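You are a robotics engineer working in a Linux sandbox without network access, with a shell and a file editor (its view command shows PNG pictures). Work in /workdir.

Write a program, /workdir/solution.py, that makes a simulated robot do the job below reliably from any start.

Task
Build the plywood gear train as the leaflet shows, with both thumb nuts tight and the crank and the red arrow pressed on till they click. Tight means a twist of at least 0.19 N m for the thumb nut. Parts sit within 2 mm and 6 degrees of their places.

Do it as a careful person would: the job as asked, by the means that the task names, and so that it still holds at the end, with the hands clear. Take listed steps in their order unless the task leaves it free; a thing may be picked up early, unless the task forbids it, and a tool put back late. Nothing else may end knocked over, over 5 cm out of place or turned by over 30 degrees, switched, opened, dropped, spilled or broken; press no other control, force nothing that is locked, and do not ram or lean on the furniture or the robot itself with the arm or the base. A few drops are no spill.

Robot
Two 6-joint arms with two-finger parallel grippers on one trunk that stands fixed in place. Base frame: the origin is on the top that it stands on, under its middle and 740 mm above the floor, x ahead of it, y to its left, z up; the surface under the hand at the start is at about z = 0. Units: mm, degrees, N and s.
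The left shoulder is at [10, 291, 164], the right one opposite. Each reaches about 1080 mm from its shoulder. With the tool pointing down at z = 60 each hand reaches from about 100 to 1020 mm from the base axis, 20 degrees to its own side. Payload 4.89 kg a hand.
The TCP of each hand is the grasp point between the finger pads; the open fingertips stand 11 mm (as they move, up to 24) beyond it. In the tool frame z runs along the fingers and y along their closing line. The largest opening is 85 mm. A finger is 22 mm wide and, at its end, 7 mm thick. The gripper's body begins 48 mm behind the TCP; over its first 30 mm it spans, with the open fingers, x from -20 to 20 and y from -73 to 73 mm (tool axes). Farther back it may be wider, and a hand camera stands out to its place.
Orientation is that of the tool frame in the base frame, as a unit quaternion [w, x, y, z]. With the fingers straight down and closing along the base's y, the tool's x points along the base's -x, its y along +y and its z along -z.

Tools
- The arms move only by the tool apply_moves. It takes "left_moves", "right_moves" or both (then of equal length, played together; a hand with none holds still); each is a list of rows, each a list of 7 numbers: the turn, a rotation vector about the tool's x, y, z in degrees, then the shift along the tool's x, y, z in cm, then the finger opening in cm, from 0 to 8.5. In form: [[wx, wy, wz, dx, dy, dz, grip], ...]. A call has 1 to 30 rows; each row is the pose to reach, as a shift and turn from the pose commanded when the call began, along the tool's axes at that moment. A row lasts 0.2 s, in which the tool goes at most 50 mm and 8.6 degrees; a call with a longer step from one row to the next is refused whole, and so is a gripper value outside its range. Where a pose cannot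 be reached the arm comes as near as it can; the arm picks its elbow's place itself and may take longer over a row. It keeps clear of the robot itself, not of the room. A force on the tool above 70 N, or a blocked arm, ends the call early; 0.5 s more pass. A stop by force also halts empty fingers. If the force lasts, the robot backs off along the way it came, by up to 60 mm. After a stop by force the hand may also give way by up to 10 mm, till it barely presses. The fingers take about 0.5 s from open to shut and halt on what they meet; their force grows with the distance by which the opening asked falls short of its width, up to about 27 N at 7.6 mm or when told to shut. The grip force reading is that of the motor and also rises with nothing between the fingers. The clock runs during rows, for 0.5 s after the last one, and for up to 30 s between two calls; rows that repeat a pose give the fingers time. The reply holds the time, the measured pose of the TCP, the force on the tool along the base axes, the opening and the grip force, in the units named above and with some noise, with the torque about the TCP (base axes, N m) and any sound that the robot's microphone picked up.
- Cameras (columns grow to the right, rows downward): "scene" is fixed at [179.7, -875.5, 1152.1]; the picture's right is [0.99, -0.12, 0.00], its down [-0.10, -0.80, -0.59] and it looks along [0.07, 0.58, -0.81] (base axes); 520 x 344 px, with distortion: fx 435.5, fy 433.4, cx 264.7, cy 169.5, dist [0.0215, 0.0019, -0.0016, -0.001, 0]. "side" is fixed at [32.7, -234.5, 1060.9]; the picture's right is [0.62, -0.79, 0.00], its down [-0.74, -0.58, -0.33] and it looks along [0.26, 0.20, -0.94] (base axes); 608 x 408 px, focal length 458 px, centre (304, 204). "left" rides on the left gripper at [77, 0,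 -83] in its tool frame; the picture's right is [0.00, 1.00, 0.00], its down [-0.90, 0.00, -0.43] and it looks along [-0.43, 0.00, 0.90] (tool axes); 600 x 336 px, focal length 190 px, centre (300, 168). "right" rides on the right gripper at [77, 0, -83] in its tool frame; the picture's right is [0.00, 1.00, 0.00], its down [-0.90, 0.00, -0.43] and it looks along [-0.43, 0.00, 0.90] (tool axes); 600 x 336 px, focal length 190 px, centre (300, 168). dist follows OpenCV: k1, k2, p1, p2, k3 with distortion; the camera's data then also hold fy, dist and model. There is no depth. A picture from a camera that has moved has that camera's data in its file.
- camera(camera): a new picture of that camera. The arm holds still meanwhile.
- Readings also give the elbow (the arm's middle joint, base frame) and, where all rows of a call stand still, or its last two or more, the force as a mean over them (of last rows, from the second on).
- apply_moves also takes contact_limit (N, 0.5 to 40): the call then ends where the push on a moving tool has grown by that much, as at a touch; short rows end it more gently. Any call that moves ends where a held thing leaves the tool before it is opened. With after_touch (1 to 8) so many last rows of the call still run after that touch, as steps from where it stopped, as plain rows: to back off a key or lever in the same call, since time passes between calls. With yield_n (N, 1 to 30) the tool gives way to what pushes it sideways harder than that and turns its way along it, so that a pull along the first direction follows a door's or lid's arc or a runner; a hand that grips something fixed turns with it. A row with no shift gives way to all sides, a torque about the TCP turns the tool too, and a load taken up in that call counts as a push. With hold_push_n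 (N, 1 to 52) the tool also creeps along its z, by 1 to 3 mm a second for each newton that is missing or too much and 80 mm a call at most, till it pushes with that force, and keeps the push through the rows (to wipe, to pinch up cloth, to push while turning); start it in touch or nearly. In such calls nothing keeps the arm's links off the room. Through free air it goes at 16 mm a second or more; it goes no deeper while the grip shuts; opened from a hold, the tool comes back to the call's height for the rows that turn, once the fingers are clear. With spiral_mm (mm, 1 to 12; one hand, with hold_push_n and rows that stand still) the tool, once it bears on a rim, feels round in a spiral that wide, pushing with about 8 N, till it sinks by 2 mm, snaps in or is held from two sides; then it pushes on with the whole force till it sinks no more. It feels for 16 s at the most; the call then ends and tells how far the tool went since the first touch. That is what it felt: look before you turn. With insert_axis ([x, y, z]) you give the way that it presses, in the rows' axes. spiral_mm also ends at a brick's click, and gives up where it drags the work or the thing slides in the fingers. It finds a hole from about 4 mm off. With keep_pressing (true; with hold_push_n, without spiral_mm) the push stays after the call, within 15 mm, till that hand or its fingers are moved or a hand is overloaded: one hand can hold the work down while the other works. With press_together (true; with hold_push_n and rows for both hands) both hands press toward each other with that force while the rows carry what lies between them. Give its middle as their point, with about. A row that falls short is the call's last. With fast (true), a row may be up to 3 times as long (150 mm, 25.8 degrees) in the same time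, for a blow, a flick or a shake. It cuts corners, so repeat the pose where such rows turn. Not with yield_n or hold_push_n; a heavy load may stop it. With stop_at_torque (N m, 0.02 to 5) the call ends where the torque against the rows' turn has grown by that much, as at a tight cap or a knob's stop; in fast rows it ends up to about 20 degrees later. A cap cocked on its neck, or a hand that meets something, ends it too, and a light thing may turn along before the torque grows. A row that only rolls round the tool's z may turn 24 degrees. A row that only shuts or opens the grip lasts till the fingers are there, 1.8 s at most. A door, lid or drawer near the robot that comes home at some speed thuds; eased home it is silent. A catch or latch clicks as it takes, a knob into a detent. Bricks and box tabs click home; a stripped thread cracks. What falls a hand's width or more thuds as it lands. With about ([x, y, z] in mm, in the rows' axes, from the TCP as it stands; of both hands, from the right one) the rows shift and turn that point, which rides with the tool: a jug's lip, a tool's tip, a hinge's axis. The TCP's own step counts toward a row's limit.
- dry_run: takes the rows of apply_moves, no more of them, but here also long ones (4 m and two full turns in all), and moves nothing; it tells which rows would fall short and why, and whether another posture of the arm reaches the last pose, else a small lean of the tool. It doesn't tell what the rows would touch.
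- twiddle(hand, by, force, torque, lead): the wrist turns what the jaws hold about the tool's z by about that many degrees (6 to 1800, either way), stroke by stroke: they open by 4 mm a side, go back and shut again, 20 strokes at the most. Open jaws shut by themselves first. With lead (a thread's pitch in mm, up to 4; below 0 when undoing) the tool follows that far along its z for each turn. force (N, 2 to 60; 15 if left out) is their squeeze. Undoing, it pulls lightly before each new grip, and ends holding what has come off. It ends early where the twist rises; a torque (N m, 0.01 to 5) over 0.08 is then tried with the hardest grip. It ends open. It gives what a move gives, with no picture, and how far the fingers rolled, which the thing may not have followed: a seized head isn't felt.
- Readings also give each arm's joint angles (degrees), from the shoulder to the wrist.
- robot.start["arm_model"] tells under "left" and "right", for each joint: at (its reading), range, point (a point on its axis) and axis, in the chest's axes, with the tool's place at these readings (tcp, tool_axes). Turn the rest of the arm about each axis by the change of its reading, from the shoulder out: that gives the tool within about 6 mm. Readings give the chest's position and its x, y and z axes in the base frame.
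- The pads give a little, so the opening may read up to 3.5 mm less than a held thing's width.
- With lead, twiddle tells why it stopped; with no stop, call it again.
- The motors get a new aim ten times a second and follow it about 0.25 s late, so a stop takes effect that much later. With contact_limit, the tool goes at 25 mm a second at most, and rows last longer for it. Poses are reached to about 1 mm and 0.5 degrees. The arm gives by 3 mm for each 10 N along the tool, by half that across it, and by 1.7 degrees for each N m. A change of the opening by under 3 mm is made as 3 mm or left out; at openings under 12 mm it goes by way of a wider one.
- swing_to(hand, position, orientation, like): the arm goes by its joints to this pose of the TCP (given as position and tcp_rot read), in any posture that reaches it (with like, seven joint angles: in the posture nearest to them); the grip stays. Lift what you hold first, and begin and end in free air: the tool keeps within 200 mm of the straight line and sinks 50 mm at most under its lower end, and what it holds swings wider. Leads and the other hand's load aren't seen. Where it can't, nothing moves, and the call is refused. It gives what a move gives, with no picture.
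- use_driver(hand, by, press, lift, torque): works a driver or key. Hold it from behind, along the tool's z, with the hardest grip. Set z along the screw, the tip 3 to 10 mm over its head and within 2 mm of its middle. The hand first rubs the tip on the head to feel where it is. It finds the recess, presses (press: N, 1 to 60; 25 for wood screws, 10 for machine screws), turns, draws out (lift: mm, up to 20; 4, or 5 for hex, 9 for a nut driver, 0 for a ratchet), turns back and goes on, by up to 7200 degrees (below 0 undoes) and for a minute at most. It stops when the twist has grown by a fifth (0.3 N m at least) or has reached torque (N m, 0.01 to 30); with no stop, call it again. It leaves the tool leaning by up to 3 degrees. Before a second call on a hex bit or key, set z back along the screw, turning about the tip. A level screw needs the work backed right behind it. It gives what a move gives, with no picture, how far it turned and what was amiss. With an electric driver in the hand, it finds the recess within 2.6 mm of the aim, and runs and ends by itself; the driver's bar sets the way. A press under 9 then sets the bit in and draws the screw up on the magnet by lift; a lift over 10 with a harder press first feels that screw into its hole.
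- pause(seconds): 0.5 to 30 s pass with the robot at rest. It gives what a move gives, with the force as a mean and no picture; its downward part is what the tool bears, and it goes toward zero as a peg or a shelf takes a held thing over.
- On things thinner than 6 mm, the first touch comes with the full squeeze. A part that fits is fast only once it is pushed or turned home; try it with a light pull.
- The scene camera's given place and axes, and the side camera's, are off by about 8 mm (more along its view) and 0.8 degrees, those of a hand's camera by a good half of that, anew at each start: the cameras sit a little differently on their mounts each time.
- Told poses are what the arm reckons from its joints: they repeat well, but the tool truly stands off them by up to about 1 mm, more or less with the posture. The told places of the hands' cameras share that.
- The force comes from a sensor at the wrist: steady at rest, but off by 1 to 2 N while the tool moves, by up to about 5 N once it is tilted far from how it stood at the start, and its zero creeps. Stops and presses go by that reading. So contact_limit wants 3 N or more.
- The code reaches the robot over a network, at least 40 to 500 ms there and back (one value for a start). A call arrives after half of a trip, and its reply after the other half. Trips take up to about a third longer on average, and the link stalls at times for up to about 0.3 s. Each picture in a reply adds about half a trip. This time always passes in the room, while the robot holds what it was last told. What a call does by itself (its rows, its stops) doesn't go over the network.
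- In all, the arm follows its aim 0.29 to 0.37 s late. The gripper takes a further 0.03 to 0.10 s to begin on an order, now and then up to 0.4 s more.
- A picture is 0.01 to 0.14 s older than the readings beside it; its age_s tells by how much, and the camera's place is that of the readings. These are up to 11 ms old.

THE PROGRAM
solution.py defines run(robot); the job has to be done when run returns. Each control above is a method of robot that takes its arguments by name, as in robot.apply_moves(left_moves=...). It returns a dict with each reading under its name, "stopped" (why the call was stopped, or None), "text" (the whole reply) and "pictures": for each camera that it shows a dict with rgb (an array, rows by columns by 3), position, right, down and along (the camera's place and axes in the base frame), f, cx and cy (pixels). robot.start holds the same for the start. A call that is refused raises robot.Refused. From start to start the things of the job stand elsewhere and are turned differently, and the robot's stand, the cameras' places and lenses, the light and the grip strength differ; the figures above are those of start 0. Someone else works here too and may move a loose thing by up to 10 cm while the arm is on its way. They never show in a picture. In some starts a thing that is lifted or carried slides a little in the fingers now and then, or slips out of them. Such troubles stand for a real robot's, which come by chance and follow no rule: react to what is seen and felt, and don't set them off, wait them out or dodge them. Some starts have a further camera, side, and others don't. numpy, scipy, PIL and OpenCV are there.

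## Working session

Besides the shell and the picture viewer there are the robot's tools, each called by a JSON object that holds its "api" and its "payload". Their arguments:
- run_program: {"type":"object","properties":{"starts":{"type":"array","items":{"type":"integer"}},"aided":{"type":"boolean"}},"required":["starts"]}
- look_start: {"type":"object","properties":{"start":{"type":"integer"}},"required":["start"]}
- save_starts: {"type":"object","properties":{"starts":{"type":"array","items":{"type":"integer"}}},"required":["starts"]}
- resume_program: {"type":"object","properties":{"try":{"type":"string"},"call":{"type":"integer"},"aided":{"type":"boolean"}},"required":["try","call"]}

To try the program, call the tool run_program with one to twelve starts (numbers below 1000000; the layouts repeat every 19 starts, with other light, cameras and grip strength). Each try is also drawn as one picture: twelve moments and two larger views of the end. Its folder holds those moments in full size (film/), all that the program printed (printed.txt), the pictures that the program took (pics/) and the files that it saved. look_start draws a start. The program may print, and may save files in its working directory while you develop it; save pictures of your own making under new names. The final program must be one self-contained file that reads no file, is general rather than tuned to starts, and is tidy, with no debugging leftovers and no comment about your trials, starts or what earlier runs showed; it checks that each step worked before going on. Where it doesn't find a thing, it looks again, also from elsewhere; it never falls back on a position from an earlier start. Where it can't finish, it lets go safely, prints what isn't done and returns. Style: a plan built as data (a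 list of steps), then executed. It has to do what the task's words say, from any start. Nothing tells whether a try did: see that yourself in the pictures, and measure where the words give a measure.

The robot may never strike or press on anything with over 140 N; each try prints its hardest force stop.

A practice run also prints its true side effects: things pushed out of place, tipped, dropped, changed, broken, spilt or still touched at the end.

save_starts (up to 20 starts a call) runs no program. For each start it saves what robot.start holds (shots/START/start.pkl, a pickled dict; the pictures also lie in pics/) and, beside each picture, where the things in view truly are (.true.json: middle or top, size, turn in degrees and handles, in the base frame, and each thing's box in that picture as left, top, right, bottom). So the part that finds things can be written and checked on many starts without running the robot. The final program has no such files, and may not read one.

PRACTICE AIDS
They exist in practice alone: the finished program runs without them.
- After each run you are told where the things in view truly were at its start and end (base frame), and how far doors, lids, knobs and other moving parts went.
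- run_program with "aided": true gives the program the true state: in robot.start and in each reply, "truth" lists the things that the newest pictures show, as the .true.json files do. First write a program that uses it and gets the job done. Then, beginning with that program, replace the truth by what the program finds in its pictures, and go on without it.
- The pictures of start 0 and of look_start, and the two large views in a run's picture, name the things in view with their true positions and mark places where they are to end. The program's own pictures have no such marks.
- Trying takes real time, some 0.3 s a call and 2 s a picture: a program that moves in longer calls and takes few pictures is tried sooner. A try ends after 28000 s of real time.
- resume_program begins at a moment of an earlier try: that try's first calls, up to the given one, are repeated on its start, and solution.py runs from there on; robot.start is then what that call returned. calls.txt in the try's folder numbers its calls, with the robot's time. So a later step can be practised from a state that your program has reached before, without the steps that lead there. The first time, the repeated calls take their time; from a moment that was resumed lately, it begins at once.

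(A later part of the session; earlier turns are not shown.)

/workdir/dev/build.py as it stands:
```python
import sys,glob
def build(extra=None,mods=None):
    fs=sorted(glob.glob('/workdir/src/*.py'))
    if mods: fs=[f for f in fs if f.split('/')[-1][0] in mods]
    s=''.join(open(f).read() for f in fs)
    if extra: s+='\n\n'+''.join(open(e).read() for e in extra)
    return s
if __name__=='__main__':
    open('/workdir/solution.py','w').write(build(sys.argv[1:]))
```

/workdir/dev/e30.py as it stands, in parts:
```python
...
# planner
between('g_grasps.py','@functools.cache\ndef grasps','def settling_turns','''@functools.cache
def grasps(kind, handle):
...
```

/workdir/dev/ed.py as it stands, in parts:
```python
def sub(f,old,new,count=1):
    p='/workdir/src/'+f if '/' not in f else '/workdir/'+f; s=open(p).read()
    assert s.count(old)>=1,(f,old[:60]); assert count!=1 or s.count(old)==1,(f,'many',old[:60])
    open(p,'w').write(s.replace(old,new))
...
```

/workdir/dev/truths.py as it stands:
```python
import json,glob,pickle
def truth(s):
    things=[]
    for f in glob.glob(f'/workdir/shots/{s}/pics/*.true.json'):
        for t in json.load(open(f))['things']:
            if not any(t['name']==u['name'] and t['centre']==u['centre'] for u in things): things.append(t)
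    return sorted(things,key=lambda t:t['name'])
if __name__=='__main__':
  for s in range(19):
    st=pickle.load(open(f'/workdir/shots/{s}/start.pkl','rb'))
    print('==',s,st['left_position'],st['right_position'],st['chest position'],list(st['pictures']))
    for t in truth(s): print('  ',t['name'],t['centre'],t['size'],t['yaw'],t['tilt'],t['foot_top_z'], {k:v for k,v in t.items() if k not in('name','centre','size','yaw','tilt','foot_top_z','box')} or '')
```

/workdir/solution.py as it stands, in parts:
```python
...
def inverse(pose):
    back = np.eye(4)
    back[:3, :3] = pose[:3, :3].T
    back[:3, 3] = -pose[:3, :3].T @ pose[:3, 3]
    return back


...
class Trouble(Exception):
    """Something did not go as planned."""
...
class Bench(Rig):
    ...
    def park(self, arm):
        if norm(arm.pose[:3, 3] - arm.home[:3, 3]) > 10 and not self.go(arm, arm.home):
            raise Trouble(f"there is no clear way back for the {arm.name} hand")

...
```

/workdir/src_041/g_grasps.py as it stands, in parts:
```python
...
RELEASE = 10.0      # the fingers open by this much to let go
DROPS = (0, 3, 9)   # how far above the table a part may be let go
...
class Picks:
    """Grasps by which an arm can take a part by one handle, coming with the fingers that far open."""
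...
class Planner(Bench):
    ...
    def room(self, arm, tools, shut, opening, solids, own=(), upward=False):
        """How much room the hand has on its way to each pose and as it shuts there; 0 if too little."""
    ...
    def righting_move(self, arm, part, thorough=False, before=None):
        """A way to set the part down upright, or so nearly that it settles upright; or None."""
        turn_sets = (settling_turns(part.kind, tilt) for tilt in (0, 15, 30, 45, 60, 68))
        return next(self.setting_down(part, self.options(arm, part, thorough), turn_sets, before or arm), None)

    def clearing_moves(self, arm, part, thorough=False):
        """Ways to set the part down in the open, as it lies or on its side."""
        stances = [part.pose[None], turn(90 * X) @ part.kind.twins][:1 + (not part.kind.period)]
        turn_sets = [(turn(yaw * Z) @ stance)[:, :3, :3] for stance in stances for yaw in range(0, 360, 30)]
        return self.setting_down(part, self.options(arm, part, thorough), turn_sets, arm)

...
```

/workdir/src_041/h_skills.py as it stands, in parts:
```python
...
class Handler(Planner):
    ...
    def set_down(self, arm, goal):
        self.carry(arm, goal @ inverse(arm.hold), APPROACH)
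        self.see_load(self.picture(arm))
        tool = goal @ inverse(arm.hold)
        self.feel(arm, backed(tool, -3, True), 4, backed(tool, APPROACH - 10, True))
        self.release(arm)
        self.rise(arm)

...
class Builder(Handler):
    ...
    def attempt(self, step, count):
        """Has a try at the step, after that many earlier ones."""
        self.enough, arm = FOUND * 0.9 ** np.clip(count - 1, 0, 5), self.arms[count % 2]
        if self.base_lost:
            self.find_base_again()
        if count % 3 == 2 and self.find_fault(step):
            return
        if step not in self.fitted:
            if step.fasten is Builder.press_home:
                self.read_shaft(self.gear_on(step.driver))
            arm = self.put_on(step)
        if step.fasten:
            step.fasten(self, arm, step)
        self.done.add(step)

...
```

```bash
cd /workdir && cp /tmp/solution_041.py solution.py && sed -n '/=== step 9/,$p' runs/042_start336/log.txt | cut -c1-330 | head -120; cat dev/data.py | head -30
```

```text
=== step 9 the thumb nut tight on the first post call 297 clock 537.3
  #298 540s  r9  p[ 181.4 -190.5  111.6]  w32.5 
 spot 300 0.69 thumb nut c[ 183.36 -159.92    6.  ] yaw -54.8 tilt 180.0 ~err[ 0.4  0.1 -0. ] yaw -156 tilt 180
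  #301 542s  r3  p[ 181.6 -195.6   52.4]  w32.5 
  #304 545s  r2  p[ 188.5 -195.    52.4]  w32.5 
  #307 547s  r3  p[ 175.5 -194.3   53.2]  w32.5 
 round 4 thumb nut c[ 183.23 -159.64    6.  ] yaw -52.4 tilt 180.0 ~err[ 0.2  0.4 -0. ] yaw -156 tilt 180
   sups walk_round [0.74, 0.7, 0.77, 0.48, 0.29] 
 move right interim lean 50/40 worth 0.07 width 25 open 38 daring 0 goal [ 335.   -294.     31.61] tilt 90
  #310 563s  r1  p[ 175.5 -194.4   53.1]  w38.8 
  #311 568s  r20  p[ 223.1 -129.6  107.2]  w38.8 
TROUBLE #313 the thumb nut seems to have moved
the thumb nut tight on the first post: the thumb nut seems to have moved
  #314 570s  r4  p[ 222.5 -129.8  197.3]  w38.8 
  #315 572s  r7  p[ 209.1 -143.   112.5]  w38.4 
 spot 317 0.89 thumb nut c[165.05 -81.84   6.  ] yaw -66.0 tilt 180.0 ~err[ 0.   0.2 -0. ] yaw -156 tilt 180
  #318 576s  r3  p[159.6 -89.1 117.2]  w38.4 
 spot 320 0.86 thumb nut c[164.96 -81.77   6.  ] yaw -66.0 tilt 180.0 ~err[-0.   0.2 -0. ] yaw -156 tilt 180
  #321 578s  r4  p[200.4 -78.9  52.4]  w38.4 
  #324 583s  r14  p[174.4 -48.1  53.6]  w38.4 
  #327 587s  r10  p[136.8 -61.6  53.2]  w38.8 
 spot 329 0.68 thumb nut c[164.85 -81.78   6.  ] yaw -64.4 tilt 180.0 ~err[-0.2  0.2 -0. ] yaw -156 tilt 180
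 round 4 thumb nut c[164.85 -81.78   5.99] yaw -63.9 tilt 180.0 ~err[-0.2  0.2 -0. ] yaw -156 tilt 180
   sups walk_round [0.48, 0.27] 
 move right interim lean 60/30 worth 0.26 width 25 open 38 daring 0 goal [ 335.   -294.     31.61] tilt 90
  #330 603s  r1  p[136.8 -61.6  53.2]  w38.8 
  #331 608s  r20  p[184.3 -25.4 100.5]  w38.4 
  #334 dry_run every row is in reach
  #335 616s  r29 contact=6.0 p[169.7 -68.6  23.6]  w38.4 
   felt False miss [ 0.1 -0.4  0.2] 
  #336 617s  r1  p[169.8 -68.5  23.7]  w25.2 
   sups seize [0.05, 0.56, 0.5] 
  #337 618s  r4  p[183.9 -25.7 101.5]  w25.2 
  #338 624s  r28  p[ 335.  -282.1  136.3]  w25.2 
 load 340 sup 0.41 d [ 0.2 -0.1  0.1] [ 0.  -0.5  0.1] thumb nut c[ 334.78 -299.51  122.13] yaw -179.5 tilt 89.3 ~err[-0.2  0.5  0.1] yaw 0 tilt 90
  #341 632s  r30 contact=4 p[ 335.1 -282.3   43. ]  w25.2 
   felt False miss [-0.   0.3  0. ] h 22.7
  #342 633s  r1  p[ 335.1 -282.3   43. ]  w35.2 
  #343 635s  r4  p[ 334.9 -282.2  133.2]  w35.2 
  #344 636s  r4  p[ 333.3 -329.8  135.8]  w35.2 
 spot 346 0.46 thumb nut c[ 337.18 -299.84   28.9 ] yaw 178.3 tilt 91.9 ~err[ 0.2  0.2 -0.1] yaw 0 tilt 90
  #347 640s  r3  p[ 335.2 -334.7   76.5]  w35.2 
  #350 644s  r9  p[ 369.1 -314.    76.5]  w35.2 
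  #353 648s  r9  p[ 361.4 -274.5   76.3]  w35.2 
 spot 355 0.45 thumb nut c[ 336.87 -299.93   28.95] yaw 178.6 tilt 91.1 ~err[-0.1  0.1 -0.1] yaw 0 tilt 90
 round 4 thumb nut c[ 336.86 -299.89   29.05] yaw 178.5 tilt 91.2 ~err[-0.1  0.1  0.1] yaw 0 tilt 90
   sups walk_round [0.37, 0.19] 
 move right interim lean 31/60 worth 0.47 width 25 open 38 daring 0 goal [ 335.   -300.     19.01] tilt 0
  #356 653s  r1  p[ 361.4 -274.5   76.2]  w38.1 
  #357 655s  r6  p[ 332.9 -338.3  132. ]  w38.1 
  #360 dry_run every row is in reach
  #361 663s  r29 contact=6.0 p[ 335.3 -314.9   44.9]  w38.1 
   felt False miss [-0.5 -0.4 -0.1] 
  #362 664s  r1  p[ 335.3 -314.9   45. ]  w25.7 
   sups seize [0.47, 0.4] 
  #363 665s  r4  p[ 333.1 -338.2  132. ]  w25.7 
  #364 670s  r22  p[ 339.5 -315.9  129.5]  w25.7 
 load 366 sup 0.64 d [ 0.3 -0.   0. ] [ 0.  -0.2  0.1] thumb nut c[ 335.23 -299.62  115.2 ] yaw 60.0 tilt 0.3 ~err[0.2 0.4 0.2] yaw 140 tilt 1
  #367 679s  r30 contact=4 p[ 339.8 -316.2   37.3] F[-1.3 -2.3  0.6] T[ 0.13 -0.13 -0.19] w25.7 stopped in row 30 (right hand): the force on the tool changed by as much as was asked; the commanded pose now lies on the row's line, as far along as the tool got
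   felt True miss [ 0.5 -0.1  1. ] h 17.0
  #368 680s  r1  p[ 339.8 -316.2   37.3]  w35.5 
  #369 681s  r4  p[ 339.4 -316.   127.2]  w35.5 
  #370 684s  r8  p[ 341.2 -330.3  130.7]  w35.5 
 spot 372 0.70 thumb nut c[ 335.71 -299.96   22.01] yaw 58.3 tilt 0.0 ~err[0.7 0.  0. ] yaw 141 tilt 0
  #373 686s  r3  p[ 342.4 -334.3   69.5]  w35.5 
  #376 690s  r9  p[ 370.9 -304.6   69.6]  w35.5 
  #379 694s  r10  p[ 352.6 -269.2   69.5]  w35.5 
 spot 381 0.58 thumb nut c[ 335.46 -299.95   22.  ] yaw 56.9 tilt 0.0 ~err[0.5 0.1 0. ] yaw 141 tilt 0
 round 4 thumb nut c[ 335.46 -299.97   22.  ] yaw 56.4 tilt 0.0 ~err[0.5 0.  0. ] yaw 141 tilt 0
   sups walk_round [0.41, 0.22] 
 move right direct lean 0/0 worth 1.98 width 25 open 38 daring 0 goal [319.63 207.18  62.  ] tilt 0
  #382 697s  r1  p[ 352.5 -269.4   69.3]  w38.8 
  #383 698s  r3  p[ 335.2 -299.8  132.5]  w38.8 
  #386 dry_run every row is in reach
  #387 706s  r29 contact=6.0 p[ 335.6 -300.    42.6]  w38.8 
   felt False miss [0.2 0.1 0.1] 
  #388 707s  r1  p[ 335.6 -300.    42.7]  w25.7 
   sups seize [0.59, 0.47] 
  #389 708s  r4  p[ 334.9 -300.4  132.4]  w25.7 
  #390 712s  r14  p[319.1 207.4 135.8]  w25.7 
 load 392 sup 0.47 d [ 0.5  0.  -0. ] [-0.  -0.7 -0. ] thumb nut c[319.41 206.54 115.04] yaw 75.3 tilt 0.9 ~err[-0.6  0.5  0. ] yaw 161 tilt 0
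 base sup [0.61, 0.61, 0.61, 0.61, 0.61] d [-0.14 -0.29] -0.01 err[-0.3 -0.  -0. ] yaw -90 tilt 0
  #393 716s  r10 contact=4 p[319.5 207.7 108.4]  w25.7 
   felt False miss [ 0.  -0.1  0.8] h 81.8
 load 395 sup 0.53 d [-0.1  0.1 -0. ] [-0.  -0.4 -0.1] thumb nut c[319.56 206.89  87.86] yaw 74.9 tilt 0.5 ~err[-0.4 -0.1 -0.1] yaw 161 tilt 1
 base sup [0.6, 0.6, 0.6, 0.6, 0.41] d [-0.03 -0.09] -0.01 err[-0.3 -0.1 -0. ] yaw -90 tilt 0
  #396 719s  r6 contact=8.0 p[319.4 207.8  94.3]  w25.7 
   felt False miss [-0.1  0.   0.9] h 67.7
  #397 720s  r1  p[319.4 207.7  94. ]  w35.2 
 base sup [0.59, 0.59, 0.59, 0.59, 0.41] d [0.01 0.06] 0.02 err[-0.3 -0.  -0. ] yaw -90 tilt 0
 onpin 399 5.7 thumb nut c[319.39 206.77  73.71] yaw 74.9 tilt 0.2 ~err[-0.6 -0.2 -0.3] yaw 161 tilt 0
   sups find_on_pin [0.23, 0.47, 0.48, 0.46] 
  #400 723s  r4  p[319.6 207.7 183.8]  w35.2 
  #401 728s  r20  p[ 331.6 -500.6  259.7]  w35.2 
  #402 730s  l1  p[330.  499.9 260. ]  w38.8 
  #403 732s  l10  p[320.6 207.4 132.8]  w38.8 
 base sup [0.71, 0.71, 0.71, 0.52, 0.52] d [ 0.66 -0.15] 0.01 err[ 0.4 -0.2  0. ] yaw -90 tilt 0
 base sup [0.71, 0.71, 0.71, 0.52, 0.52] d [-0.  0.] -0.00 err[ 0.4 -0.2  0. ] yaw -90 tilt 0
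 onpin 405 6.2 thumb nut c[320.05 206.74  74.18] yaw 74.9 tilt 0.1 ~err[ 0.  -0.3  0.2] yaw 161 tilt 0
   sups find_on_pin [0.27, 0.56, 0.56, 0.57] 
  #406 737s  l13 contact=6.0 p[321.5 207.3  94.4]  w38.8 
   felt False miss [ 1.4  0.6 -0.5] 
  #407 800s twiddle l0 hand=left by=1440.0 torque=0.27 lead=1.0 p[318.9 207.3  90.9] F[-0.3 -0.1 -0.1] T[0.04 0.   0.  ] w38.4 fingers rolled: 1090.0 | strokes: 7
  #408 860s twiddle l0 hand=left by=784.43 torque=0.27 lead=1.0 p[317.5 207.3  87.9] F[ 0.1  0.3 -0.3] T[-0.02  0.04 -0.01] w38.4 fingers rolled: 784.0 | strokes: 6
  #409 886s twiddle l0 hand=left by=360.0 torque=0.27 lead=0.05 p[316.2 207.5  87.9] F[-0.6 -0.2  0. ] T[ 0.06 -0.06  0.01] w38.4 fingers rolled: 237.0 | strokes: 4 | stopped: the twist at the wrist rose to the torque asked for
 base sup [0.64, 0.53, 0.6, 0.41, 0.19] d [-2.16  0.39] 0.98 err[0.2 0.2 0. ] yaw -89 tilt 0
 onpin 411 0.5 thumb nut c[315.88 207.11  68.53] yaw 75.5 tilt 0.1 ~err[-0.1  0.1  0.5] yaw 148 tilt 0
   sups find_on_pin [0.53, 0.53, 0.19, 0.21] 
  #412 888s  l4  p[315.5 207.8 178. ]  w38.4 
 done None local [-0.04 -0.19  0.53] spin 0.4 thumb nut c[315.88 207.11  68.53] yaw 75.5 tilt 0.1 ~err[-0.1  0.1  0.5] yaw 148 tilt 0
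The gear train is built.
  #413 893s  l19  p[328.7 500.1 260.3]  w38.4 
END clock 892.8 cpu 93 MB 350
import pickle,glob,sys,os,time
sys.path.insert(0,'/workdir/dev')
from build import build
exec(build())
from truths import truth
KINDS={k.name:k for k in(BASE,SHORT_SPACER,TALL_SPACER,SLEEVE,NUT,PINION,OUTPUT_GEAR,DOUBLE_GEAR,BRIDGE,CRANK,ARROW)}
KINDS.update({'gear train base':BASE,'gear parts board':GEAR_BOARD,'bridge parts board':BRIDGE_BOARD,'gear train leaflet':LEAFLET})
RUNS={int(r.split('start')[1]):r for r in sorted(glob.glob('/workdir/runs/00[78]_start*')) if os.path.exists(r+'/shots.pkl') and os.path.getsize(r+'/shots.pkl')>3e6}
def load(s):
    st=pickle.load(open(f'/workdir/shots/{s%19}/start.pkl','rb')); A={n:Arm(n,st) for n in('left','right')}
    V=[]
    for p in pickle.load(open(RUNS[s]+'/shots.pkl','rb')):
        a=A[p['cam']]; o=A['left' if p['cam']=='right' else 'right']; a.pose=p['tool']; o.pose=p['other']; v=View(p,a,o); v.tag=p['tag']; V.append(v)
    T=truth(s%19)
    for t in pickle.load(open(RUNS[s]+'/parts.pkl','rb')).values():
        if not any(t['name']==u['name'] and norm(np.array(t['centre'])-u['centre'])<4 for u in T): T.append(t)
    return A,V,T
def true_pose(t):
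    k=KINDS[t['name']]
    if k is LEAFLET: return flat(*t['centre'][:2],0,t['yaw'])@shift(0,-96.5,0)
    if k in(GEAR_BOARD,BRIDGE_BOARD,BASE): return flat(*t['centre'][:2],0,t['yaw'])
    if t['tilt'] not in(0,180): return None
    p=flat(*t['centre'][:2],t['foot_top_z'][0]+k.height/2,t['yaw'])@turn([t['tilt'],0,0])@shift(-k.middle)
    return p
def overlay(v,items,k=3,pad=14,crop=True):
    im=cv2.resize(v.rgb[...,::-1].copy(),None,fx=k,fy=k,interpolation=cv2.INTER_CUBIC); U=[]
    for kind,pose in items:
        pts,_,off,tr=v.compare(kind,pose,[],1)
        if not len(pts): continue
        uv=v.project(pts); U.append(uv)
```

```bash
cd /workdir && sed -n 1432,1470p solution.py; sed -n 1545,1656p solution.py; sed -n 1686,1998p solution.py
```

```text
    def __init__(self, robot):
        super().__init__(robot)
        self.base, self.base_lost = None, False
        self.left = self.arms[0].root[1] + 170
        self.fitted = {}
        self.failed = []    # tool poses in which a grasp did not work
        self.enough = FOUND     # how sure a find has to be now
        self.doubted = collections.defaultdict(list)    # for each kind, places where a close look did not find it
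        self.ranges = itertools.cycle((250, 330, 200))

    def picture(self, arm):
        self.call("pause", seconds=0.5)
        return View(self.robot.camera(camera=arm.name)["pictures"][arm.name], arm, self.other(arm))

    def park(self, arm):
        if norm(arm.pose[:3, 3] - arm.home[:3, 3]) > 10 and not self.go(arm, arm.home):
            raise Trouble(f"there is no clear way back for the {arm.name} hand")

    def look_at(self, arm, target, distance, swing=0, leans=LEANS, slack=180):
        """A picture of the target with the camera swung round the hand by about that much, or None."""
        side = arm.facing + swing
        options = sorted(itertools.product(leans, range(-slack, slack + 1, 30)),
                         key=lambda option: leans.index(option[0]) + abs(option[1]) / 45)
        poses = np.array([pointing_down((0, 0, 0), side + more, lean) for lean, more in options])
        poses[:, :3, 3] = target - (poses @ arm.mount @ np.r_[unit((0, -0.2, 1)) * distance, 1])[:, :3]
        for pose in poses[self.gaps(arm, poses, arm.opening, self.solids(arm.load)) > 15][:12]:
            if self.go(arm, pose):
                return self.picture(arm)
        return None

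    def overview(self, x):
        """A picture from high up by each hand."""
        waiting = list(self.arms)
        for arm in self.arms * 2:
            if arm in waiting and self.go(arm, pointing_down((x, arm.front[1], 340), 180)):
                waiting.remove(arm)
        return [self.picture(arm) for arm in self.arms]

    def find_base(self):
    def loose(self, kind):
        return [thing for thing in self.things if thing.kind is kind and thing not in self.fitted.values()]

    def missing(self, kind):
        return sum(thing.kind is kind for thing in self.things) < (*BOARDS, *KIT).count(kind)

    def others(self, thing):
        return [other for other in self.things if other is not thing and other not in (arm.load for arm in self.arms)]

    def on_base(self, part):
        return self.base.solids()[0].distance(part.middle * (1, 1, 0)) < 0

    def spot(self, thing, views, reach):
        """Looks for the thing in the pictures, that far round its place: on the table, else on the base, else on
        what is built there. Returns how sure the find is; among the base's many edges it counts for less."""
        built = [part for part in self.fitted.values() if part.kind is not thing.kind]
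        best, surest = thing.pose, 0.0
        for beneath in ([], [self.base], [self.base, *built])[:2 + bool(built)]:
            search, doubt = Search(views, self.others(thing), beneath), 0.12 * bool(beneath)
            pose, sure = search.polish(thing.kind, thing.pose, views)
            if sure < PLAIN:
                found, surer = search.find(thing.kind, around(thing.middle, reach))
                if found and surer > sure + 0.03 + norm(found.middle - thing.middle) / 1500:
                    pose, sure = found.pose, surer
            if sure - doubt > surest:
                best, surest = pose, sure - doubt
            if surest > LIKELY:
                break
        if surest > self.enough:
            thing.pose = best
        return surest

    def nearest_arm(self, place):
        return self.arms_by_distance(place)[0]

    def arms_by_distance(self, place):
        return self.arms[::-1] if place[1] < 0 else self.arms

    def look_close(self, arm, target, distance, swing, leans):
        """A picture of the target from that distance or, where there is no room, from farther off; or None."""
        self.park(self.other(arm))
        tries = (self.look_at(arm, target, distance + more, swing, leans) for more in (0, 50, 110))
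        return next(filter(None, tries), None)

    def look_round(self, arm, target, distance=120):
        """Close pictures of the target from three sides."""
        views = [self.look_close(arm, target, distance, swing, STEEP_LAST) for swing in (0, 70, 70)]
        return [view for view in views if view]

    def study(self, thing):
        """Looks closely at a loose thing, and all round if it is gone. Returns the pictures that show it."""
        views, swings, expected = [], [120, 120, 0], thing.middle
        distance, swing = CLOSE, 0
        for _ in range(7):
            before = thing.middle
            arm = self.nearest_arm(before)
            view = self.look_close(arm, before, distance + thing.kind.radius / 2, swing, STEEP_LAST if views else LEANS)
            views += [view] if view else []
            sure = self.spot(thing, views, 140) if view else 0
            if sure > self.enough and distance == CLOSE and norm(thing.middle - before) < 30:
                views = self.walk_round(arm, thing, view, sure)
                if views:
                    return views
                break
            if sure < self.enough and not swings:
                break
            distance, swing = (CLOSE, 0) if sure > self.enough else (300, swings.pop())
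        self.things.remove(thing)
        self.doubted[thing.kind].append(expected)
        raise Trouble(f"the {thing.kind.name} is no longer where it was")

    def walk_round(self, arm, thing, first, sure):
        """Looks from other sides too where a find is in doubt, lies askew, or has a square or a collar to be read.
        Returns the pictures; none if they tell against the find."""
        kind = thing.kind
        plain = sure > LIKELY and off_level(thing.pose) < 4 and not self.on_base(thing) and not self.failed
        views = [first]
        if not plain or kind in (*TOOTH, NUT):
            target = apply(thing.pose, (kind.height - 8) * Z) if kind in TOOTH and plain else thing.middle
            views += self.look_round(arm, target, max(120, 1.6 * kind.radius))
        if not plain and self.spot(thing, views, 40) < 0.8 * self.enough:
            return []
        solids, level = self.solids(thing), off_level(thing.pose) < 4
        starts = [thing.pose, *(thing.pose @ change for change in LOOKALIKES.get(kind, ()))]
        fits = [fit(kind, start, views, solids, FLAT if level else FREE, (2, 1.5, 1, 1)) for start in starts]
        thing.pose, _ = max(fits, key=lambda result: result[1])
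        thing.unclear = kind is NUT and level and abs(fits[0][1] - fits[1][1]) < 1.5 * MARGIN
        if self.on_base(thing):
            thing.pose, _ = fit(kind, thing.pose, views, solids, FREE, (2, 1.5, 1, 1))
        if kind in TOOTH:
            thing.pose = read_square(thing, views, solids)
        return views

    def hunt(self, kind):
        """The loose things of the kind; where one is missing, the whole table and the base are searched again."""
        if self.missing(kind):
            distance = next(self.ranges)
            views = [view for arm in self.arms for view in self.scan(arm, distance)]
            views += self.circle_base(self.nearest_arm(self.base.middle), distance - 30)
            self.take_stock(views, WIDER)
            stray = Thing(kind, self.base.pose)
            if self.missing(kind) and self.spot(stray, views, 180) > self.enough:
                self.things.append(stray)
            if not self.loose(kind):
                self.enough = min(self.enough, FAINT)
                self.take_stock(views, WIDER)
        if not self.loose(kind):
            raise Trouble(f"no {kind.name} is to be seen")
        return self.loose(kind)

    def refit_base(self, view):
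        """Fits the base anew and moves the parts on it along. Returns whether it is seen in its place.
# ----------------------------------------------------------------------------
# Choosing a grasp that serves both where a part lies and where it is to go.
# ----------------------------------------------------------------------------

APPROACH = 90.0     # a hand stops this far before a part, to look
SPARE = 1.4         # the least room for the fingertips
GOOD_GRASP = 1.1    # a part with no grasp of this worth is first set down elsewhere
SLACKS = ((13, 17), (8, 8), (5, 5))     # how much wider than a part the fingers come, and for how much there is room
RELEASE = 10.0      # the fingers open by this much to let go
DROPS = (0, 3, 9)   # how far above the table a part may be let go


@functools.cache
def grasps(kind, handle):
    """Tool poses in the kind's frame in which the pads bear on the handle, how well they do, and a number
    that those of one direction share. They are sorted by that number, the best first."""
    tip, (low, high) = tip_reach(handle.width), handle.zone
    axis = np.outer(np.linspace(low, high, 60), Z)
    levels = [(low + high) / 2] if high - low < 24 else np.arange(low + 10, high - 5, 10)
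    tools, worth, groups = [], [], []
    for pitch, level, depth, aside in itertools.product(range(-180, 180, 10), levels,
                                                        (1, 2, 3, 4.5, 6, 9, 13), range(-15, 16, 3)):
        tool = pointing_down(level * Z, 90, pitch) @ shift(aside, 0, depth - tip)
        x, _, z = apply(inverse(tool), axis).T
        bearing = ((np.abs(x) < 10.2) & (z < tip - 1.2) & (z > tip - 36)).mean() * (high - low)
        if bearing > 2.5:
            tools.append(tool)
            worth.append(min(bearing, 22) / min(high - low, 22) + depth / 100 - abs(aside) / 40)
            groups.append(pitch)
    found = []
    for closing in handle.closings:
        turned = handle.frame @ turn(closing * Z) @ np.array(tools)
        free = solid_gaps(placed(turned, hand_balls(handle.width + 4)), kind.shape.solids, table=False) > 0.9
        found.append((turned[free], np.array(worth)[free], np.array(groups)[free] + 360 * closing))
    tools, worth, groups = map(np.concatenate, zip(*found))
    order = np.lexsort((-worth, groups))
    return tools[order], worth[order], groups[order]


def ranks(groups):
    """The place of each of these sorted numbers among its equals."""
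    return np.arange(len(groups)) - np.searchsorted(groups, groups)


def settling_turns(kind, tilt):
    """Turns with that tilt from which the kind falls upright when it is let go."""
    volumes = [solid.half.prod() for solid in kind.shape.solids]
    hull = kind.hull - np.average([solid.pose[:3, 3] for solid in kind.shape.solids], 0, volumes)
    turns = []
    for way in range(0, 360 if tilt else 1, 45):
        heights = [-apply(turn(angle * toward(way)), hull)[:, 2].min() for angle in (tilt + 5, tilt + 6)]
        if not tilt or heights[1] > heights[0]:
            turns += [turn(yaw * Z) @ turn(tilt * toward(way)) for yaw in range(0, 360, 30 if tilt else 15)]
    turns += [pose @ turn(180 * X) for pose in turns if kind.reversible]
    return np.reshape(turns, (-1, 4, 4))[:, :3, :3]


def lean_of(tools):
    return np.degrees(np.arccos(np.clip(-tools[..., 2, 2], -1, 1)))


def backed(tools, distance, upward=False):
    """The tool poses drawn back: straight up, or between that and their own axes."""
    tools = tools.copy()
    tools[..., :3, 3] += distance * (Z if upward else unit(Z - tools[..., :3, 2]))
    return tools


def unlike(tools, others, least):
    """Which tool poses differ from each of the others by that much; a radian counts as much as 100 mm."""
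    apart = np.abs(tools[:, None] - np.reshape(others, (-1, 4, 4))).max(2) @ (1, 1, 1, 0.01)
    return (apart > least).all(1)


@dataclass
class Picks:
    """Grasps by which an arm can take a part by one handle, coming with the fingers that far open."""
    arm: Arm
    width: float
    opening: float
    grasps: np.ndarray
    worth: np.ndarray
    drops: tuple


@dataclass
class Move:
    """A way to take a part and a pose to bring it to."""
    arm: Arm
    width: float
    opening: float
    grasp: np.ndarray
    goal: np.ndarray
    worth: float
    direct: bool = False    # whether the goal is the part's seat
    via: np.ndarray = None  # the tool's pose from which it goes straight to the part


class Planner(Bench):
    """Works out how to take parts, and where to set them down between two grasps."""

    def __init__(self, robot):
        super().__init__(robot)
        self.daring = 0     # how much nearer than usual a hand may come to its own arm
        self.barred = []    # tool poses that a hand has not been able to get to

    def room(self, arm, tools, shut, opening, solids, own=(), upward=False):
        """How much room the hand has on its way to each pose and as it shuts there; 0 if too little."""
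        room = np.where((lean_of(tools) < 72) & unlike(tools, self.barred, 0.06), 6.0, 0)
        stages = [(0, shut, solids)] + [(back, opening, [*solids, *own]) for back in (0, APPROACH, 6, 16, 30, 55)]
        for back, width, obstacles in stages:
            left = np.flatnonzero(room)
            if len(left):
                poses = backed(tools[left], back, upward)
                if width == opening and back in (0, APPROACH, 30):
                    gaps = self.gaps(arm, poses, width, obstacles, NO_LOAD, self.daring * (back < APPROACH))
                else:
                    gaps = solid_gaps(placed(poses, hand_balls(width)), obstacles)
                room[left] = np.where(gaps < SPARE, 0, np.minimum(room[left], gaps + 2.5 * (back == 0)))
        return room

    def picks(self, arm, part, thorough=False):
        """The ways for the arm to take the part as it lies, with the fingers wide open first.
        A thorough search tries every handle, every grasp, a still narrower opening and a higher release."""
        solids = near(self.solids(part), part.middle, 450)
        floor = Search([], self.others(part)).floor(None, part.middle[None])[0]
        handles, slacks = (part.kind.handles, SLACKS) if thorough else (part.kind.handles[:1], SLACKS[:2])
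        for slack, handle in itertools.product(slacks, handles):
            grasp, worth, groups = grasps(part.kind, handle)
            tools, (opening, widest) = part.pose @ grasp, np.add(handle.width, slack)
            tips = tools[:, 2, 3] + tools[:, 2, 2] * tip_reach(handle.width)
            tips -= np.abs(tools[:, 2, :2]) @ (11, handle.width / 2 + 7)
            keep = np.flatnonzero((lean_of(tools) < 72) & (tips > floor + SPARE))
            keep = keep if thorough else keep[np.isin(ranks(groups[keep]), (0, 1, 3, 7))]
            keep = keep[unlike(tools[keep], self.failed, 0.35)]
            room, upward = np.zeros(len(tools)), self.on_base(part)
            for some in np.array_split(keep, 1 + len(keep) // 1000):
                room[some] = self.room(arm, tools[some], handle.width, widest, solids, part.solids(), upward)
            keep = np.flatnonzero(room)
            keep = keep[ranks(groups[keep]) < 4]
            if len(keep):
                worth = worth[keep] - (lean_of(tools[keep]) / 60) ** 2 + room[keep] / 10
                yield Picks(arm, handle.width, opening, grasp[keep], worth, DROPS if thorough else DROPS[:2])

    def options(self, arm, part, thorough):
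        """The picks; those of a thorough search are sorted by their worth and their room."""
        options = list(self.picks(arm, part, thorough))
        if thorough:
            options.sort(key=lambda picks: picks.width - picks.opening - 20 * picks.worth.max())
        return options

    def best_pair(self, part, picks, goals, worth):
        """The best of the picks and goals that go together, given the worth of each pair; or None."""
        solids, best = self.solids(part), None
        order = np.argsort(-worth, axis=None)[:min(3000, np.isfinite(worth).sum())]
        for first in range(0, len(order), 300):
            i, j = np.unravel_index(order[first:first + 300], worth.shape)
            if best and worth[i[0], j[0]] + 0.6 < best.worth + 0.15:
                break
            tools = goals[j] @ picks.grasps[i]
            room = self.room(picks.arm, tools, picks.width, picks.width + RELEASE, solids, upward=True)
            total = np.where(room > 0, worth[i, j] + room / 10, -np.inf)
            k = total.argmax()
            if room[k] and (not best or total[k] > best.worth):
                best = Move(picks.arm, picks.width, picks.opening, picks.grasps[i[k]], goals[j[k]], total[k])
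        return best

    def direct_move(self, arm, part, seat):
        """The best way to bring the part to its seat in one grasp, or None."""
        goals = seat @ part.kind.twins
        for picks in self.picks(arm, part):
            tools = goals[None, :, :3, :3] @ picks.grasps[:, None, :3, :3]
            lean, askew = lean_of(tools), np.abs(tools[..., 1] @ seat[:3, 0])
            worth = np.where(lean < 46, picks.worth[:, None] - (lean / 50) ** 2 - 0.4 * askew, -np.inf)
            move = self.best_pair(part, picks, goals, worth)
            if move:
                move.direct = True
                return move
        return None

    def free_spots(self, arm, part):
        """Level places with room for the part, the handiest first."""
        grid = np.array([(x, arm.side * y, 0.0) for y in range(60, 520, 15) for x in range(200, 480, 15)])
        search = Search([], self.others(part))
        reach = part.kind.radius
        floors = search.floor(part.kind, grid[:, None] + np.column_stack([circle(reach + 12), np.zeros(24)]))
        grid[:, 2] = floors[:, 0]
        room = np.min([np.where(solid.top > grid[:, 2] + 0.1, solid.distance(grid + 8 * Z), np.inf)
                       for solid in self.solids(part)], 0) - reach
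        cost = np.linalg.norm((grid - arm.front - 30 * X)[:, :2], axis=1) / 10 - np.minimum(room, 60)
        cost[(np.ptp(floors, axis=1) > 0) | (room < 18)] = np.inf
        spots = []
        for k in np.argsort(cost)[:np.isfinite(cost).sum()]:
            if len(spots) < 5 and all(norm(grid[k] - spot) > 50 for spot in spots):
                spots.append(grid[k])
        return spots

    def setting_down(self, part, options, turn_sets, before):
        """For each set of turns in order: the best way to set the part down in one of them, before that arm."""
        kind, search = part.kind, Search([], self.others(part))
        spots = self.free_spots(before, part) if options else []
        for turns in turn_sets:
            for drop, picks, spot in itertools.product(DROPS, options, spots if len(turns) else ()):
                tools = turns[None] @ picks.grasps[:, None, :3, :3]
                lean, rolled = lean_of(tools), np.abs(tools[..., 2, 1])
                allowed = (lean < 66) & (rolled < 0.4) & (drop in picks.drops)
                goals = shift(drop * Z) @ search.resting(kind, turns, kind.middle, spot[:2])
                worth = np.where(allowed, picks.worth[:, None] - (lean / 60) ** 2, -np.inf)
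                move = self.best_pair(part, picks, goals, worth)
                if move:
                    yield move
                    break

    def righting_move(self, arm, part, thorough=False, before=None):
        """A way to set the part down upright, or so nearly that it settles upright; or None."""
        turn_sets = (settling_turns(part.kind, tilt) for tilt in (0, 15, 30, 45, 60, 68))
        return next(self.setting_down(part, self.options(arm, part, thorough), turn_sets, before or arm), None)

    def clearing_moves(self, arm, part, thorough=False):
        """Ways to set the part down in the open, as it lies or on its side."""
        stances = [part.pose[None], turn(90 * X) @ part.kind.twins][:1 + (not part.kind.period)]
        turn_sets = [(turn(yaw * Z) @ stance)[:, :3, :3] for stance in stances for yaw in range(0, 360, 30)]
        return self.setting_down(part, self.options(arm, part, thorough), turn_sets, arm)

    def preparing_move(self, arm, part, thorough=False):
        """A way to set the part down so that it can then be righted, or None."""
        lying = part.pose
        for move in self.clearing_moves(arm, part, thorough):
            part.pose = move.goal
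            helps = self.righting_move(arm, part, thorough)
            part.pose = lying
            if helps:
                return move
        return None

    def prospect(self, part, move, seat):
        """The worth of the best way to the seat once the part has been set down by that move."""
        lying, part.pose = part.pose, Search([], self.others(part)).settled(part.kind, move.goal)
        moves = [self.direct_move(arm, part, seat) for arm in self.arms]
        part.pose = lying
        return max(move.worth if move else -np.inf for move in moves)

    def best_move(self, part, seat):
        """The best way to bring the part to its seat, or else to a place from where it can be; or None."""
        arm, other = self.arms_by_distance(part.middle)
        direct = self.direct_move(arm, part, seat) or self.direct_move(other, part, seat)
        worth, can_right = direct.worth if direct else -np.inf, False
        if worth > GOOD_GRASP:
            return direct
        for taker, before in ((arm, arm), (other, other), (arm, other))[:2 if direct else 3]:
            interim = self.righting_move(taker, part, before=before)
            can_right |= interim is not None
            if interim and interim.worth > worth and self.prospect(part, interim, seat) > worth + 0.1:
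                return interim
        return direct if direct or can_right else self.preparing_move(arm, part)

    def moves(self, part, seat):
        """Moves, or None, from ever wider searches: with the hand closer to its own arm, by any handle,
        and at last to any place in the open. An unclear part goes there first, to be seen better."""
        arms, self.daring = self.arms_by_distance(part.middle), 0
        if part.unclear:
            yield next(self.clearing_moves(arms[0], part), None)
        for self.daring in (0, 3, 6, 9, 12):
            yield self.best_move(part, seat)
        for search, self.daring, arm in itertools.product((self.righting_move, self.preparing_move), (0, 9), arms):
            yield search(arm, part, True)
        for arm in arms:
            moves = list(self.clearing_moves(arm, part, True))
            yield random.choice(moves or [None])

    def choose_move(self, part, seat):
        return next(filter(None, self.moves(part, seat)), None)

    def drags(self, part):
        """Ways for shut fingertips on the part's top to draw it into the open, the best first:
        the arm, its tool's pose, and the shift."""
        hull, solids = apply(part.pose, part.kind.hull), self.solids(part)
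        top = hull[hull[:, 2] > hull[:, 2].max() - 1].mean(0) + tip_reach(0) * Z
        beside = [solid for solid in solids if solid.top > hull[:, 2].min() + 1]
        ways = []
        for way, length in itertools.product(map(toward, range(0, 360, 15)), (25, 45, 70)):
            path = placed(straight(part.pose, shift(length * way) @ part.pose), part.kind.balls)
            gaps = solid_gaps(path, beside, table=False)
            if gaps.min() > -1:
                ways.append((min(gaps[-1], 20) + min(gaps.mean(), 20) / 4 - length / 8, way, length))
        ways.sort(key=lambda option: -option[0])
        for (_, way, length), ahead, arm in itertools.product(ways, (0, 7, 13), self.arms_by_distance(top)):
            tools = np.array([pointing_down(top + ahead * way, side) for side in range(0, 360, 15)])
            room = np.min([self.room(arm, shift(share * length * way) @ tools, 0, 0, solids, upward=True)
                           for share in (0, 0.5, 1)], 0)
            if room.any():
                yield arm, tools[room.argmax()], shift(length * way)


# ----------------------------------------------------------------------------
# Taking parts and fitting them.
# ----------------------------------------------------------------------------

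TRIES = 12
HOVER = 108.0               # a load stays above this until the base has been seen again
TOUCH = 6.0                 # N
PUSHES = (14, 26, 38, 52)   # N, one after the other till a hub clicks
TIGHT = 0.27                # N m
ASKEW = 3.0                 # the arrow and the crank may point off by less than this
HANGING = 0.4               # how sure a find on a pin has to be
DOWN = 2.5                  # a part that is seen higher above its seat is not down
THREAD = 1.0                # mm a turn
WIGGLES = (1.5, -1.5, 3, -3, 4.5, -4.5, 7, -7, 10)  # turns that are tried where teeth stand on teeth
IN_HAND = (3, 1, 0.3, 0.3, 1, 3)                    # how far a load may lie off in the fingers,
SLID = (5, 1, 2, 0.5, 8, 3)                         # how far if it has slid (with z along the camera's ray),
ON_PIN = (0.4, 0.4, 5, 0.5, 0.5, 5)                 # and how far a part on its pin
```

```bash
cd /workdir && nproc && ls -ld --time-style=full-iso runs/041_start*/film.png runs/042_start336/film.png runs/042_start336/solution.py | awk '{print $7,$9}'; cat dev/ed.py; cat dev/x_rand.py; cat dev/p2.py | head -30; grep -n "def recover" -A18 src/h_skills.py; sed -n 1019,1042p solution.py; python - <<'E'
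import numpy as np
p=np.array([314.0, -330.4, 104.6]); r=np.array([0.8674, -0.4977, 0.0015]); d=np.array([-0.3513, -0.61, 0.7103]); a=np.array([-0.3525, -0.6166, -0.7039])
x=-0.9026*d-0.4305*a; z=-0.4305*d+0.9026*a
print('tcp at picture 499',p-77*x+83*z)
E
```

```text
2
00:00:00.000000000 runs/041_start312/film.png
00:00:00.000000000 runs/041_start313/film.png
00:00:00.000000000 runs/041_start314/film.png
00:00:00.000000000 runs/041_start315/film.png
00:00:00.000000000 runs/041_start316/film.png
00:00:00.000000000 runs/041_start317/film.png
00:00:00.000000000 runs/041_start318/film.png
00:00:00.000000000 runs/041_start332/film.png
00:00:00.000000000 runs/041_start335/film.png
00:00:00.000000000 runs/041_start336/film.png
00:00:00.000000000 runs/041_start337/film.png
00:00:00.000000000 runs/041_start340/film.png
00:00:00.000000000 runs/042_start336/film.png
14:24:45.171360151 runs/042_start336/solution.py
def sub(f,old,new,count=1):
    p='/workdir/src/'+f if '/' not in f else '/workdir/'+f; s=open(p).read()
    assert s.count(old)>=1,(f,old[:60]); assert count!=1 or s.count(old)==1,(f,'many',old[:60])
    open(p,'w').write(s.replace(old,new))
def between(f,a,b,new):
    p='/workdir/src/'+f; s=open(p).read(); i=s.index(a); j=s.index(b,i) if b else len(s)
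    open(p,'w').write(s[:i]+new+s[j:])
# development only: practice drops on the way and forced drags
BASES={12:[321,-31],18:[287,-57]}
INJ={}
def injected(b):
    if not INJ:
        c=[t for t in b.robot.start['truth'] if 'base' in t['name']][0]['centre'][:2]
        rng=np.random.default_rng(int(np.asarray(b.robot.start['pictures']['left']['rgb']).sum())); INJ['rng']=rng
        plain=NOINJ and any(norm(np.subtract(p,c))<3 for p in BASES.values())
        INJ['drop']=[] if plain else list(rng.choice(13,NDROP,replace=False)); INJ['drag']=[] if plain else list(rng.choice([0,1,3,4,6,7,9,10,11,12],NDRAG,replace=False))
        print('INJECT',INJ['drop'],INJ['drag'])
    return INJ
NOINJ,NDROP,NDRAG=True,2,1
def now(b): return next(i for i,s in enumerate(PLAN) if s not in b.done)
_carry=Handler.carry
def carry(self,arm,tool,above):
    I=injected(self); i=now(self)
    if i in I['drop']:
        way=self.route(arm,backed(tool,above,True))
        if way is not None:
            I['drop'].remove(i); k=max(1,int(len(way)*I['rng'].random())); self.follow(arm,way[:k])
            print('DROP',PLAN[i],'at',self.robot.n,arm.pose[:3,3])
            part,arm.load=arm.load,None
            self.set_grip(arm,arm.span+12); self.set_grip(arm,0); arm.load=part
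            self.call('pause',seconds=.5)
    _carry(self,arm,tool,above)
Handler.carry=carry
_choose=Planner.choose_move
def choose_move(self,part,seat):
    I=injected(self); i=now(self)
    if i in I['drag']: I['drag'].remove(i); print('FORCED DRAG',part.kind.name,part.middle); return None
    return _choose(self,part,seat)
Planner.choose_move=choose_move
_drag=Handler.drag
def drag(self,part):
    _drag(self,part); print(' dragged to',part.middle)
Handler.drag=drag
exec(open('/workdir/dev/p1.py').read().split("if __name__")[0])
LOG=[]
for name in('preparing_move',):
    def w(name=name,old=getattr(Planner,name)):
        def f(self,arm,part,*a,**k):
            t=time.time(); r=old(self,arm,part,*a,**k); LOG.append('%s(%s d%d %s %.0fs)'%(name[:5],part.kind.name[:8],self.daring,bool(r),time.time()-t)); return r
        return f
    setattr(Planner,name,w())
def two(n):
    LOG.clear(); t=one(n); return t+' '+' '.join(LOG)
if __name__=='__main__':
    with mp.Pool(2) as P:
        for t in P.imap(two,[int(a) for a in sys.argv[1:]] or range(19)): print(t,flush=True)
151:    def recover(self):
152-        """Gets the hands clear, and puts a load back where it was taken."""
153-        for arm in self.arms:
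154-            for _ in range(2):
155-                with contextlib.suppress(Trouble):
156-                    if arm.load in self.fitted.values():
157-                        self.release(arm)
158-                    elif not arm.load and arm.opening > arm.grip + 2:   # the fingers may have shut on a pin
159-                        self.set_grip(arm, arm.opening + RELEASE)
160-                    if arm.pose[2, 3] < 160:
161-                        self.rise(arm)
162-                    if arm.load:
163-                        self.set_down(arm, arm.origin)
164-                    break
165-
166-
167-class Builder(Handler):
168-    """Fits parts on the base."""
169-
    def floor(self, kind, points):
        """The height at which the kind would rest at the points."""
        heights = np.zeros(points.shape[:-1])
        for owner, solid in self.floors:
            local = np.abs((points[..., :2] - solid.pose[:2, 3]) @ solid.pose[:2, :2])
            beyond = np.linalg.norm(local, axis=-1) - solid.half[0] if solid.round else (local - solid.half[:2]).max(-1)
            top = CRADLE_TOP if (kind, owner) == (BRIDGE, BRIDGE_BOARD) else solid.top
            heights = np.maximum(heights, top * (beyond < -2.5))
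        return heights

    def resting(self, kind, turns, anchors, places):
        """Poses with these turns, with the anchor points over these places, let down onto the table."""
        poses = np.tile(np.eye(4), (len(turns), 1, 1))
        poses[:, :3, :3] = turns
        poses[:, :2, 3] = places - (turns @ anchors[..., None])[:, :2, 0]
        if not kind.yaws:
            hull = kind.hull @ turns.transpose(0, 2, 1) + poses[:, None, :3, 3]
            poses[:, 2, 3] = (self.floor(kind, hull) - hull[..., 2]).max(1)
        return poses

    def settled(self, kind, pose):
        """The nearest pose in which the kind rests level."""
        return self.resting(kind, levelled(pose)[None, :3, :3], kind.middle, apply(pose, kind.middle)[:2])[0]

tcp at picture 499 [ 264.04438994 -417.63135438   52.51944684]
```

```bash
cd /workdir && export OMP_NUM_THREADS=1 OPENBLAS_NUM_THREADS=1 && python - <<'E'
import sys; sys.path.insert(0,'dev')
from ed import sub
sub('h_skills.py','''    def recover(self):
        """Gets the hands clear, and puts a load back where it was taken."""
        for arm in self.arms:
            for _ in range(2):
''','''    def resting_places(self, arm):
        """Poses in which to try to leave a load: where it was taken; else in the open, upright or as it lay."""
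        yield from [arm.origin] * 2
        if arm.load:
            part, self.daring = arm.load, 0
            part.pose = arm.origin
            moves = itertools.chain([self.righting_move(arm, part)], self.clearing_moves(arm, part))
            yield from (move.goal for move in itertools.islice(filter(None, moves), 4))

    def recover(self):
        """Gets the hands clear and empty."""
        for arm in self.arms:
            for place in self.resting_places(arm):
''')
sub('h_skills.py','self.set_down(arm, arm.origin)','self.set_down(arm, place)')
sub('g_grasps.py','''        """The picks; those of a thorough search are sorted by their worth and their room."""
''','''        """The picks; those of a thorough search are sorted by their worth and their room.
        For a part that is in the hand already, there is just the grasp that holds it."""
        if part is arm.load:
            return [Picks(arm, arm.span, arm.span + RELEASE, inverse(arm.hold)[None], np.zeros(1), DROPS)]
''')
sub('h_skills.py','''        """Has a try at the step, after that many earlier ones."""
''','''        """Has a try at the step, after that many earlier ones."""
        for arm in self.arms:
            if arm.load:
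                self.park(arm)
                raise Trouble(f"the {arm.name} hand still holds a part")
''')
E
python dev/build.py; diff /tmp/solution_041.py solution.py; cat dev/p1.py; cat dev/fake.py | head -40
```

```text
1831c1831,1834
<         """The picks; those of a thorough search are sorted by their worth and their room."""
---
>         """The picks; those of a thorough search are sorted by their worth and their room.
>         For a part that is in the hand already, there is just the grasp that holds it."""
>         if part is arm.load:
>             return [Picks(arm, arm.span, arm.span + RELEASE, inverse(arm.hold)[None], np.zeros(1), DROPS)]
2127a2131,2139
>     def resting_places(self, arm):
>         """Poses in which to try to leave a load: where it was taken; else in the open, upright or as it lay."""
>         yield from [arm.origin] * 2
>         if arm.load:
>             part, self.daring = arm.load, 0
>             part.pose = arm.origin
>             moves = itertools.chain([self.righting_move(arm, part)], self.clearing_moves(arm, part))
>             yield from (move.goal for move in itertools.islice(filter(None, moves), 4))
> 
2129c2141
<         """Gets the hands clear, and puts a load back where it was taken."""
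---
>         """Gets the hands clear and empty."""
2131c2143
<             for _ in range(2):
---
>             for place in self.resting_places(arm):
2140c2152
<                         self.set_down(arm, arm.origin)
---
>                         self.set_down(arm, place)
2411a2424,2427
>         for arm in self.arms:
>             if arm.load:
>                 self.park(arm)
>                 raise Trouble(f"the {arm.name} hand still holds a part")
# offline: plans for every part of every layout, from true poses (tilted ones from the vision data)
exec(open('/workdir/dev/data.py').read()); exec(open('/workdir/dev/fake.py').read())
import multiprocessing as mp
SEATS=[(SHORT_SPACER,AXLES[2],21.8),(TALL_SPACER,AXLES[3],21.8),(PINION,AXLES[0],21.8),(DOUBLE_GEAR,AXLES[1],21.8),(DOUBLE_GEAR,AXLES[2],30.8),(OUTPUT_GEAR,AXLES[3],39.8),(SLEEVE,POSTS[0],20),(SLEEVE,POSTS[1],20),(BRIDGE,0,56),(NUT,POSTS[0],62),(NUT,POSTS[1],62),(CRANK,AXLES[0],79.8),(ARROW,AXLES[3],79.8)]
def guess(t,things):
    k=KINDS[t['name']]; p=true_pose(t)
    if p is not None: return p
    S=Search([],things); R=np.array([(turn(t['yaw']*Z)@turn(t['tilt']*toward(a)))[:3,:3] for a in range(0,360,10)])
    R=np.array([(turn(y*Z)@turn(t['tilt']*X))[:3,:3] for y in range(0,360,5)])
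    P=S.resting(k,R,k.middle,np.array(t['centre'][:2]))
    return P[np.argmin(P[:,2,3])]
def world(n):
    f=Fake(n); J=Planner(f); T=truth(n)
    if n in{s%19 for s in RUNS}: T=load([s for s in RUNS if s%19==n][0])[2]
    for t in sorted(T,key=lambda t:-t['size'][0]): J.things.append(Thing(KINDS[t['name']],guess(t,J.things)))
    J.base=J.loose(BASE)[0]; J.turn_cradle()
    J.left=[t for t in T if 'leaflet' in t['name']][0]['centre'][1]+690
    J.walls=room_walls(J.left,734 if J.loose(LEAFLET)[0].pose[0,3]>472 else 685); J.arms[0].home[1,3]=min(J.arms[0].home[1,3],J.left-210)
    for a in J.arms: a.pose=a.home.copy()
    return J
def describe(part,m):
    return '%s l%.0f/%.0f w%.2f%s'%(m.arm.name[0],lean_of(part.pose@m.grasp),lean_of(m.goal@m.grasp),m.worth,'' if m.opening>m.width+10 else ' narrow')
def one(n):
    J=world(n); out='%d: '%n; t0=time.time()
    for i,(k,x,z) in enumerate(SEATS):
        seat=J.base.pose@shift(x,0,z); L=J.loose(k)
        if not L: out+=k.name+' MISSING; '; continue
        part=L[0]; arm=J.nearest_arm(part.middle); txt=''
        for j in range(4):
            try: m=J.choose_move(part,seat); d=m.direct
            except AttributeError: txt+='STUCK R%.0f t%.0f'%(norm((part.middle-arm.root)[:2]),tilt_of(part.pose)); break
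            if d:
                if txt or lean_of(part.pose@m.grasp)>15 or m.worth<1.3 or m.arm is not arm: txt+=describe(part,m)
                break
            txt+='via(%s t%.0f) '%(describe(part,m),tilt_of(m.goal)); g=m.goal
            up=Z*np.sign(g[2,2]) if k.reversible else Z
            part.pose=g if between(g[:3,2],up)>70 else Search([],J.others(part)).resting(k,(turn(aligning(g[:3,2],up))@g)[None,:3,:3],k.middle,apply(g,k.middle)[:2])[0]
        if txt: out+=k.name[:8]+' '+txt+'; '
        part.pose=seat; J.fitted[i]=part
    return out+'%.0fs'%(time.time()-t0)
if __name__=='__main__':
    for k in set(s[0] for s in SEATS): print(k.name,[len(grasps(k,h)[0]) for h in k.handles],end='; ')
    print()
    with mp.Pool(2) as P:
        for t in P.imap(one,[int(a) for a in sys.argv[1:]] or range(19)): print(t,flush=True)
# kinematic stand-in for the robot: no pictures, no contacts
import pickle,numpy as np,sys
from scipy.spatial.transform import Rotation as Rot
sys.path.insert(0,'/workdir/dev')
from truths import truth
class Fake:
    class Refused(Exception): pass
    def __init__(s,n):
        s.n=n; s.start=pickle.load(open(f'/workdir/shots/{n}/start.pkl','rb')); s.r=dict(s.start); s.rows=0
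    def apply_moves(s,**k):
        for h in('left','right'):
            if h+'_moves' in k:
                rows=np.array(k[h+'_moves']); s.rows+=len(rows); prev=np.zeros(7)
                for r in rows:
                    assert np.linalg.norm(r[3:6]-prev[3:6])<=5.0 and np.degrees((Rot.from_rotvec(prev[:3],degrees=True).inv()*Rot.from_rotvec(r[:3],degrees=True)).magnitude())<=8.6,(r,prev); prev=r
                q=s.r[h+'_tcp_rot']; R=Rot.from_quat([*q[1:],q[0]])
                s.r[h+'_position']=list(s.r[h+'_position']+R.apply(r[3:6]*10)); q=(R*Rot.from_rotvec(r[:3],degrees=True)).as_quat(); s.r[h+'_tcp_rot']=[q[3],*q[:3]]; s.r[h+'_width']=r[6]*10
        return s.r
    def pause(s,**k): return s.r
    def camera(s,camera):
        h=camera; q=s.r[h+'_tcp_rot']; R=Rot.from_quat([*q[1:],q[0]])
        p=dict(s.start['pictures'][h],position=s.r[h+'_position']+R.apply([77,0,-83]),right=R.apply([0,1,0]),down=R.apply([-.9026,0,-.4305]),along=R.apply([-.4305,0,.9026]))
        return {'pictures':{h:p},'truth':truth(s.n)}
```

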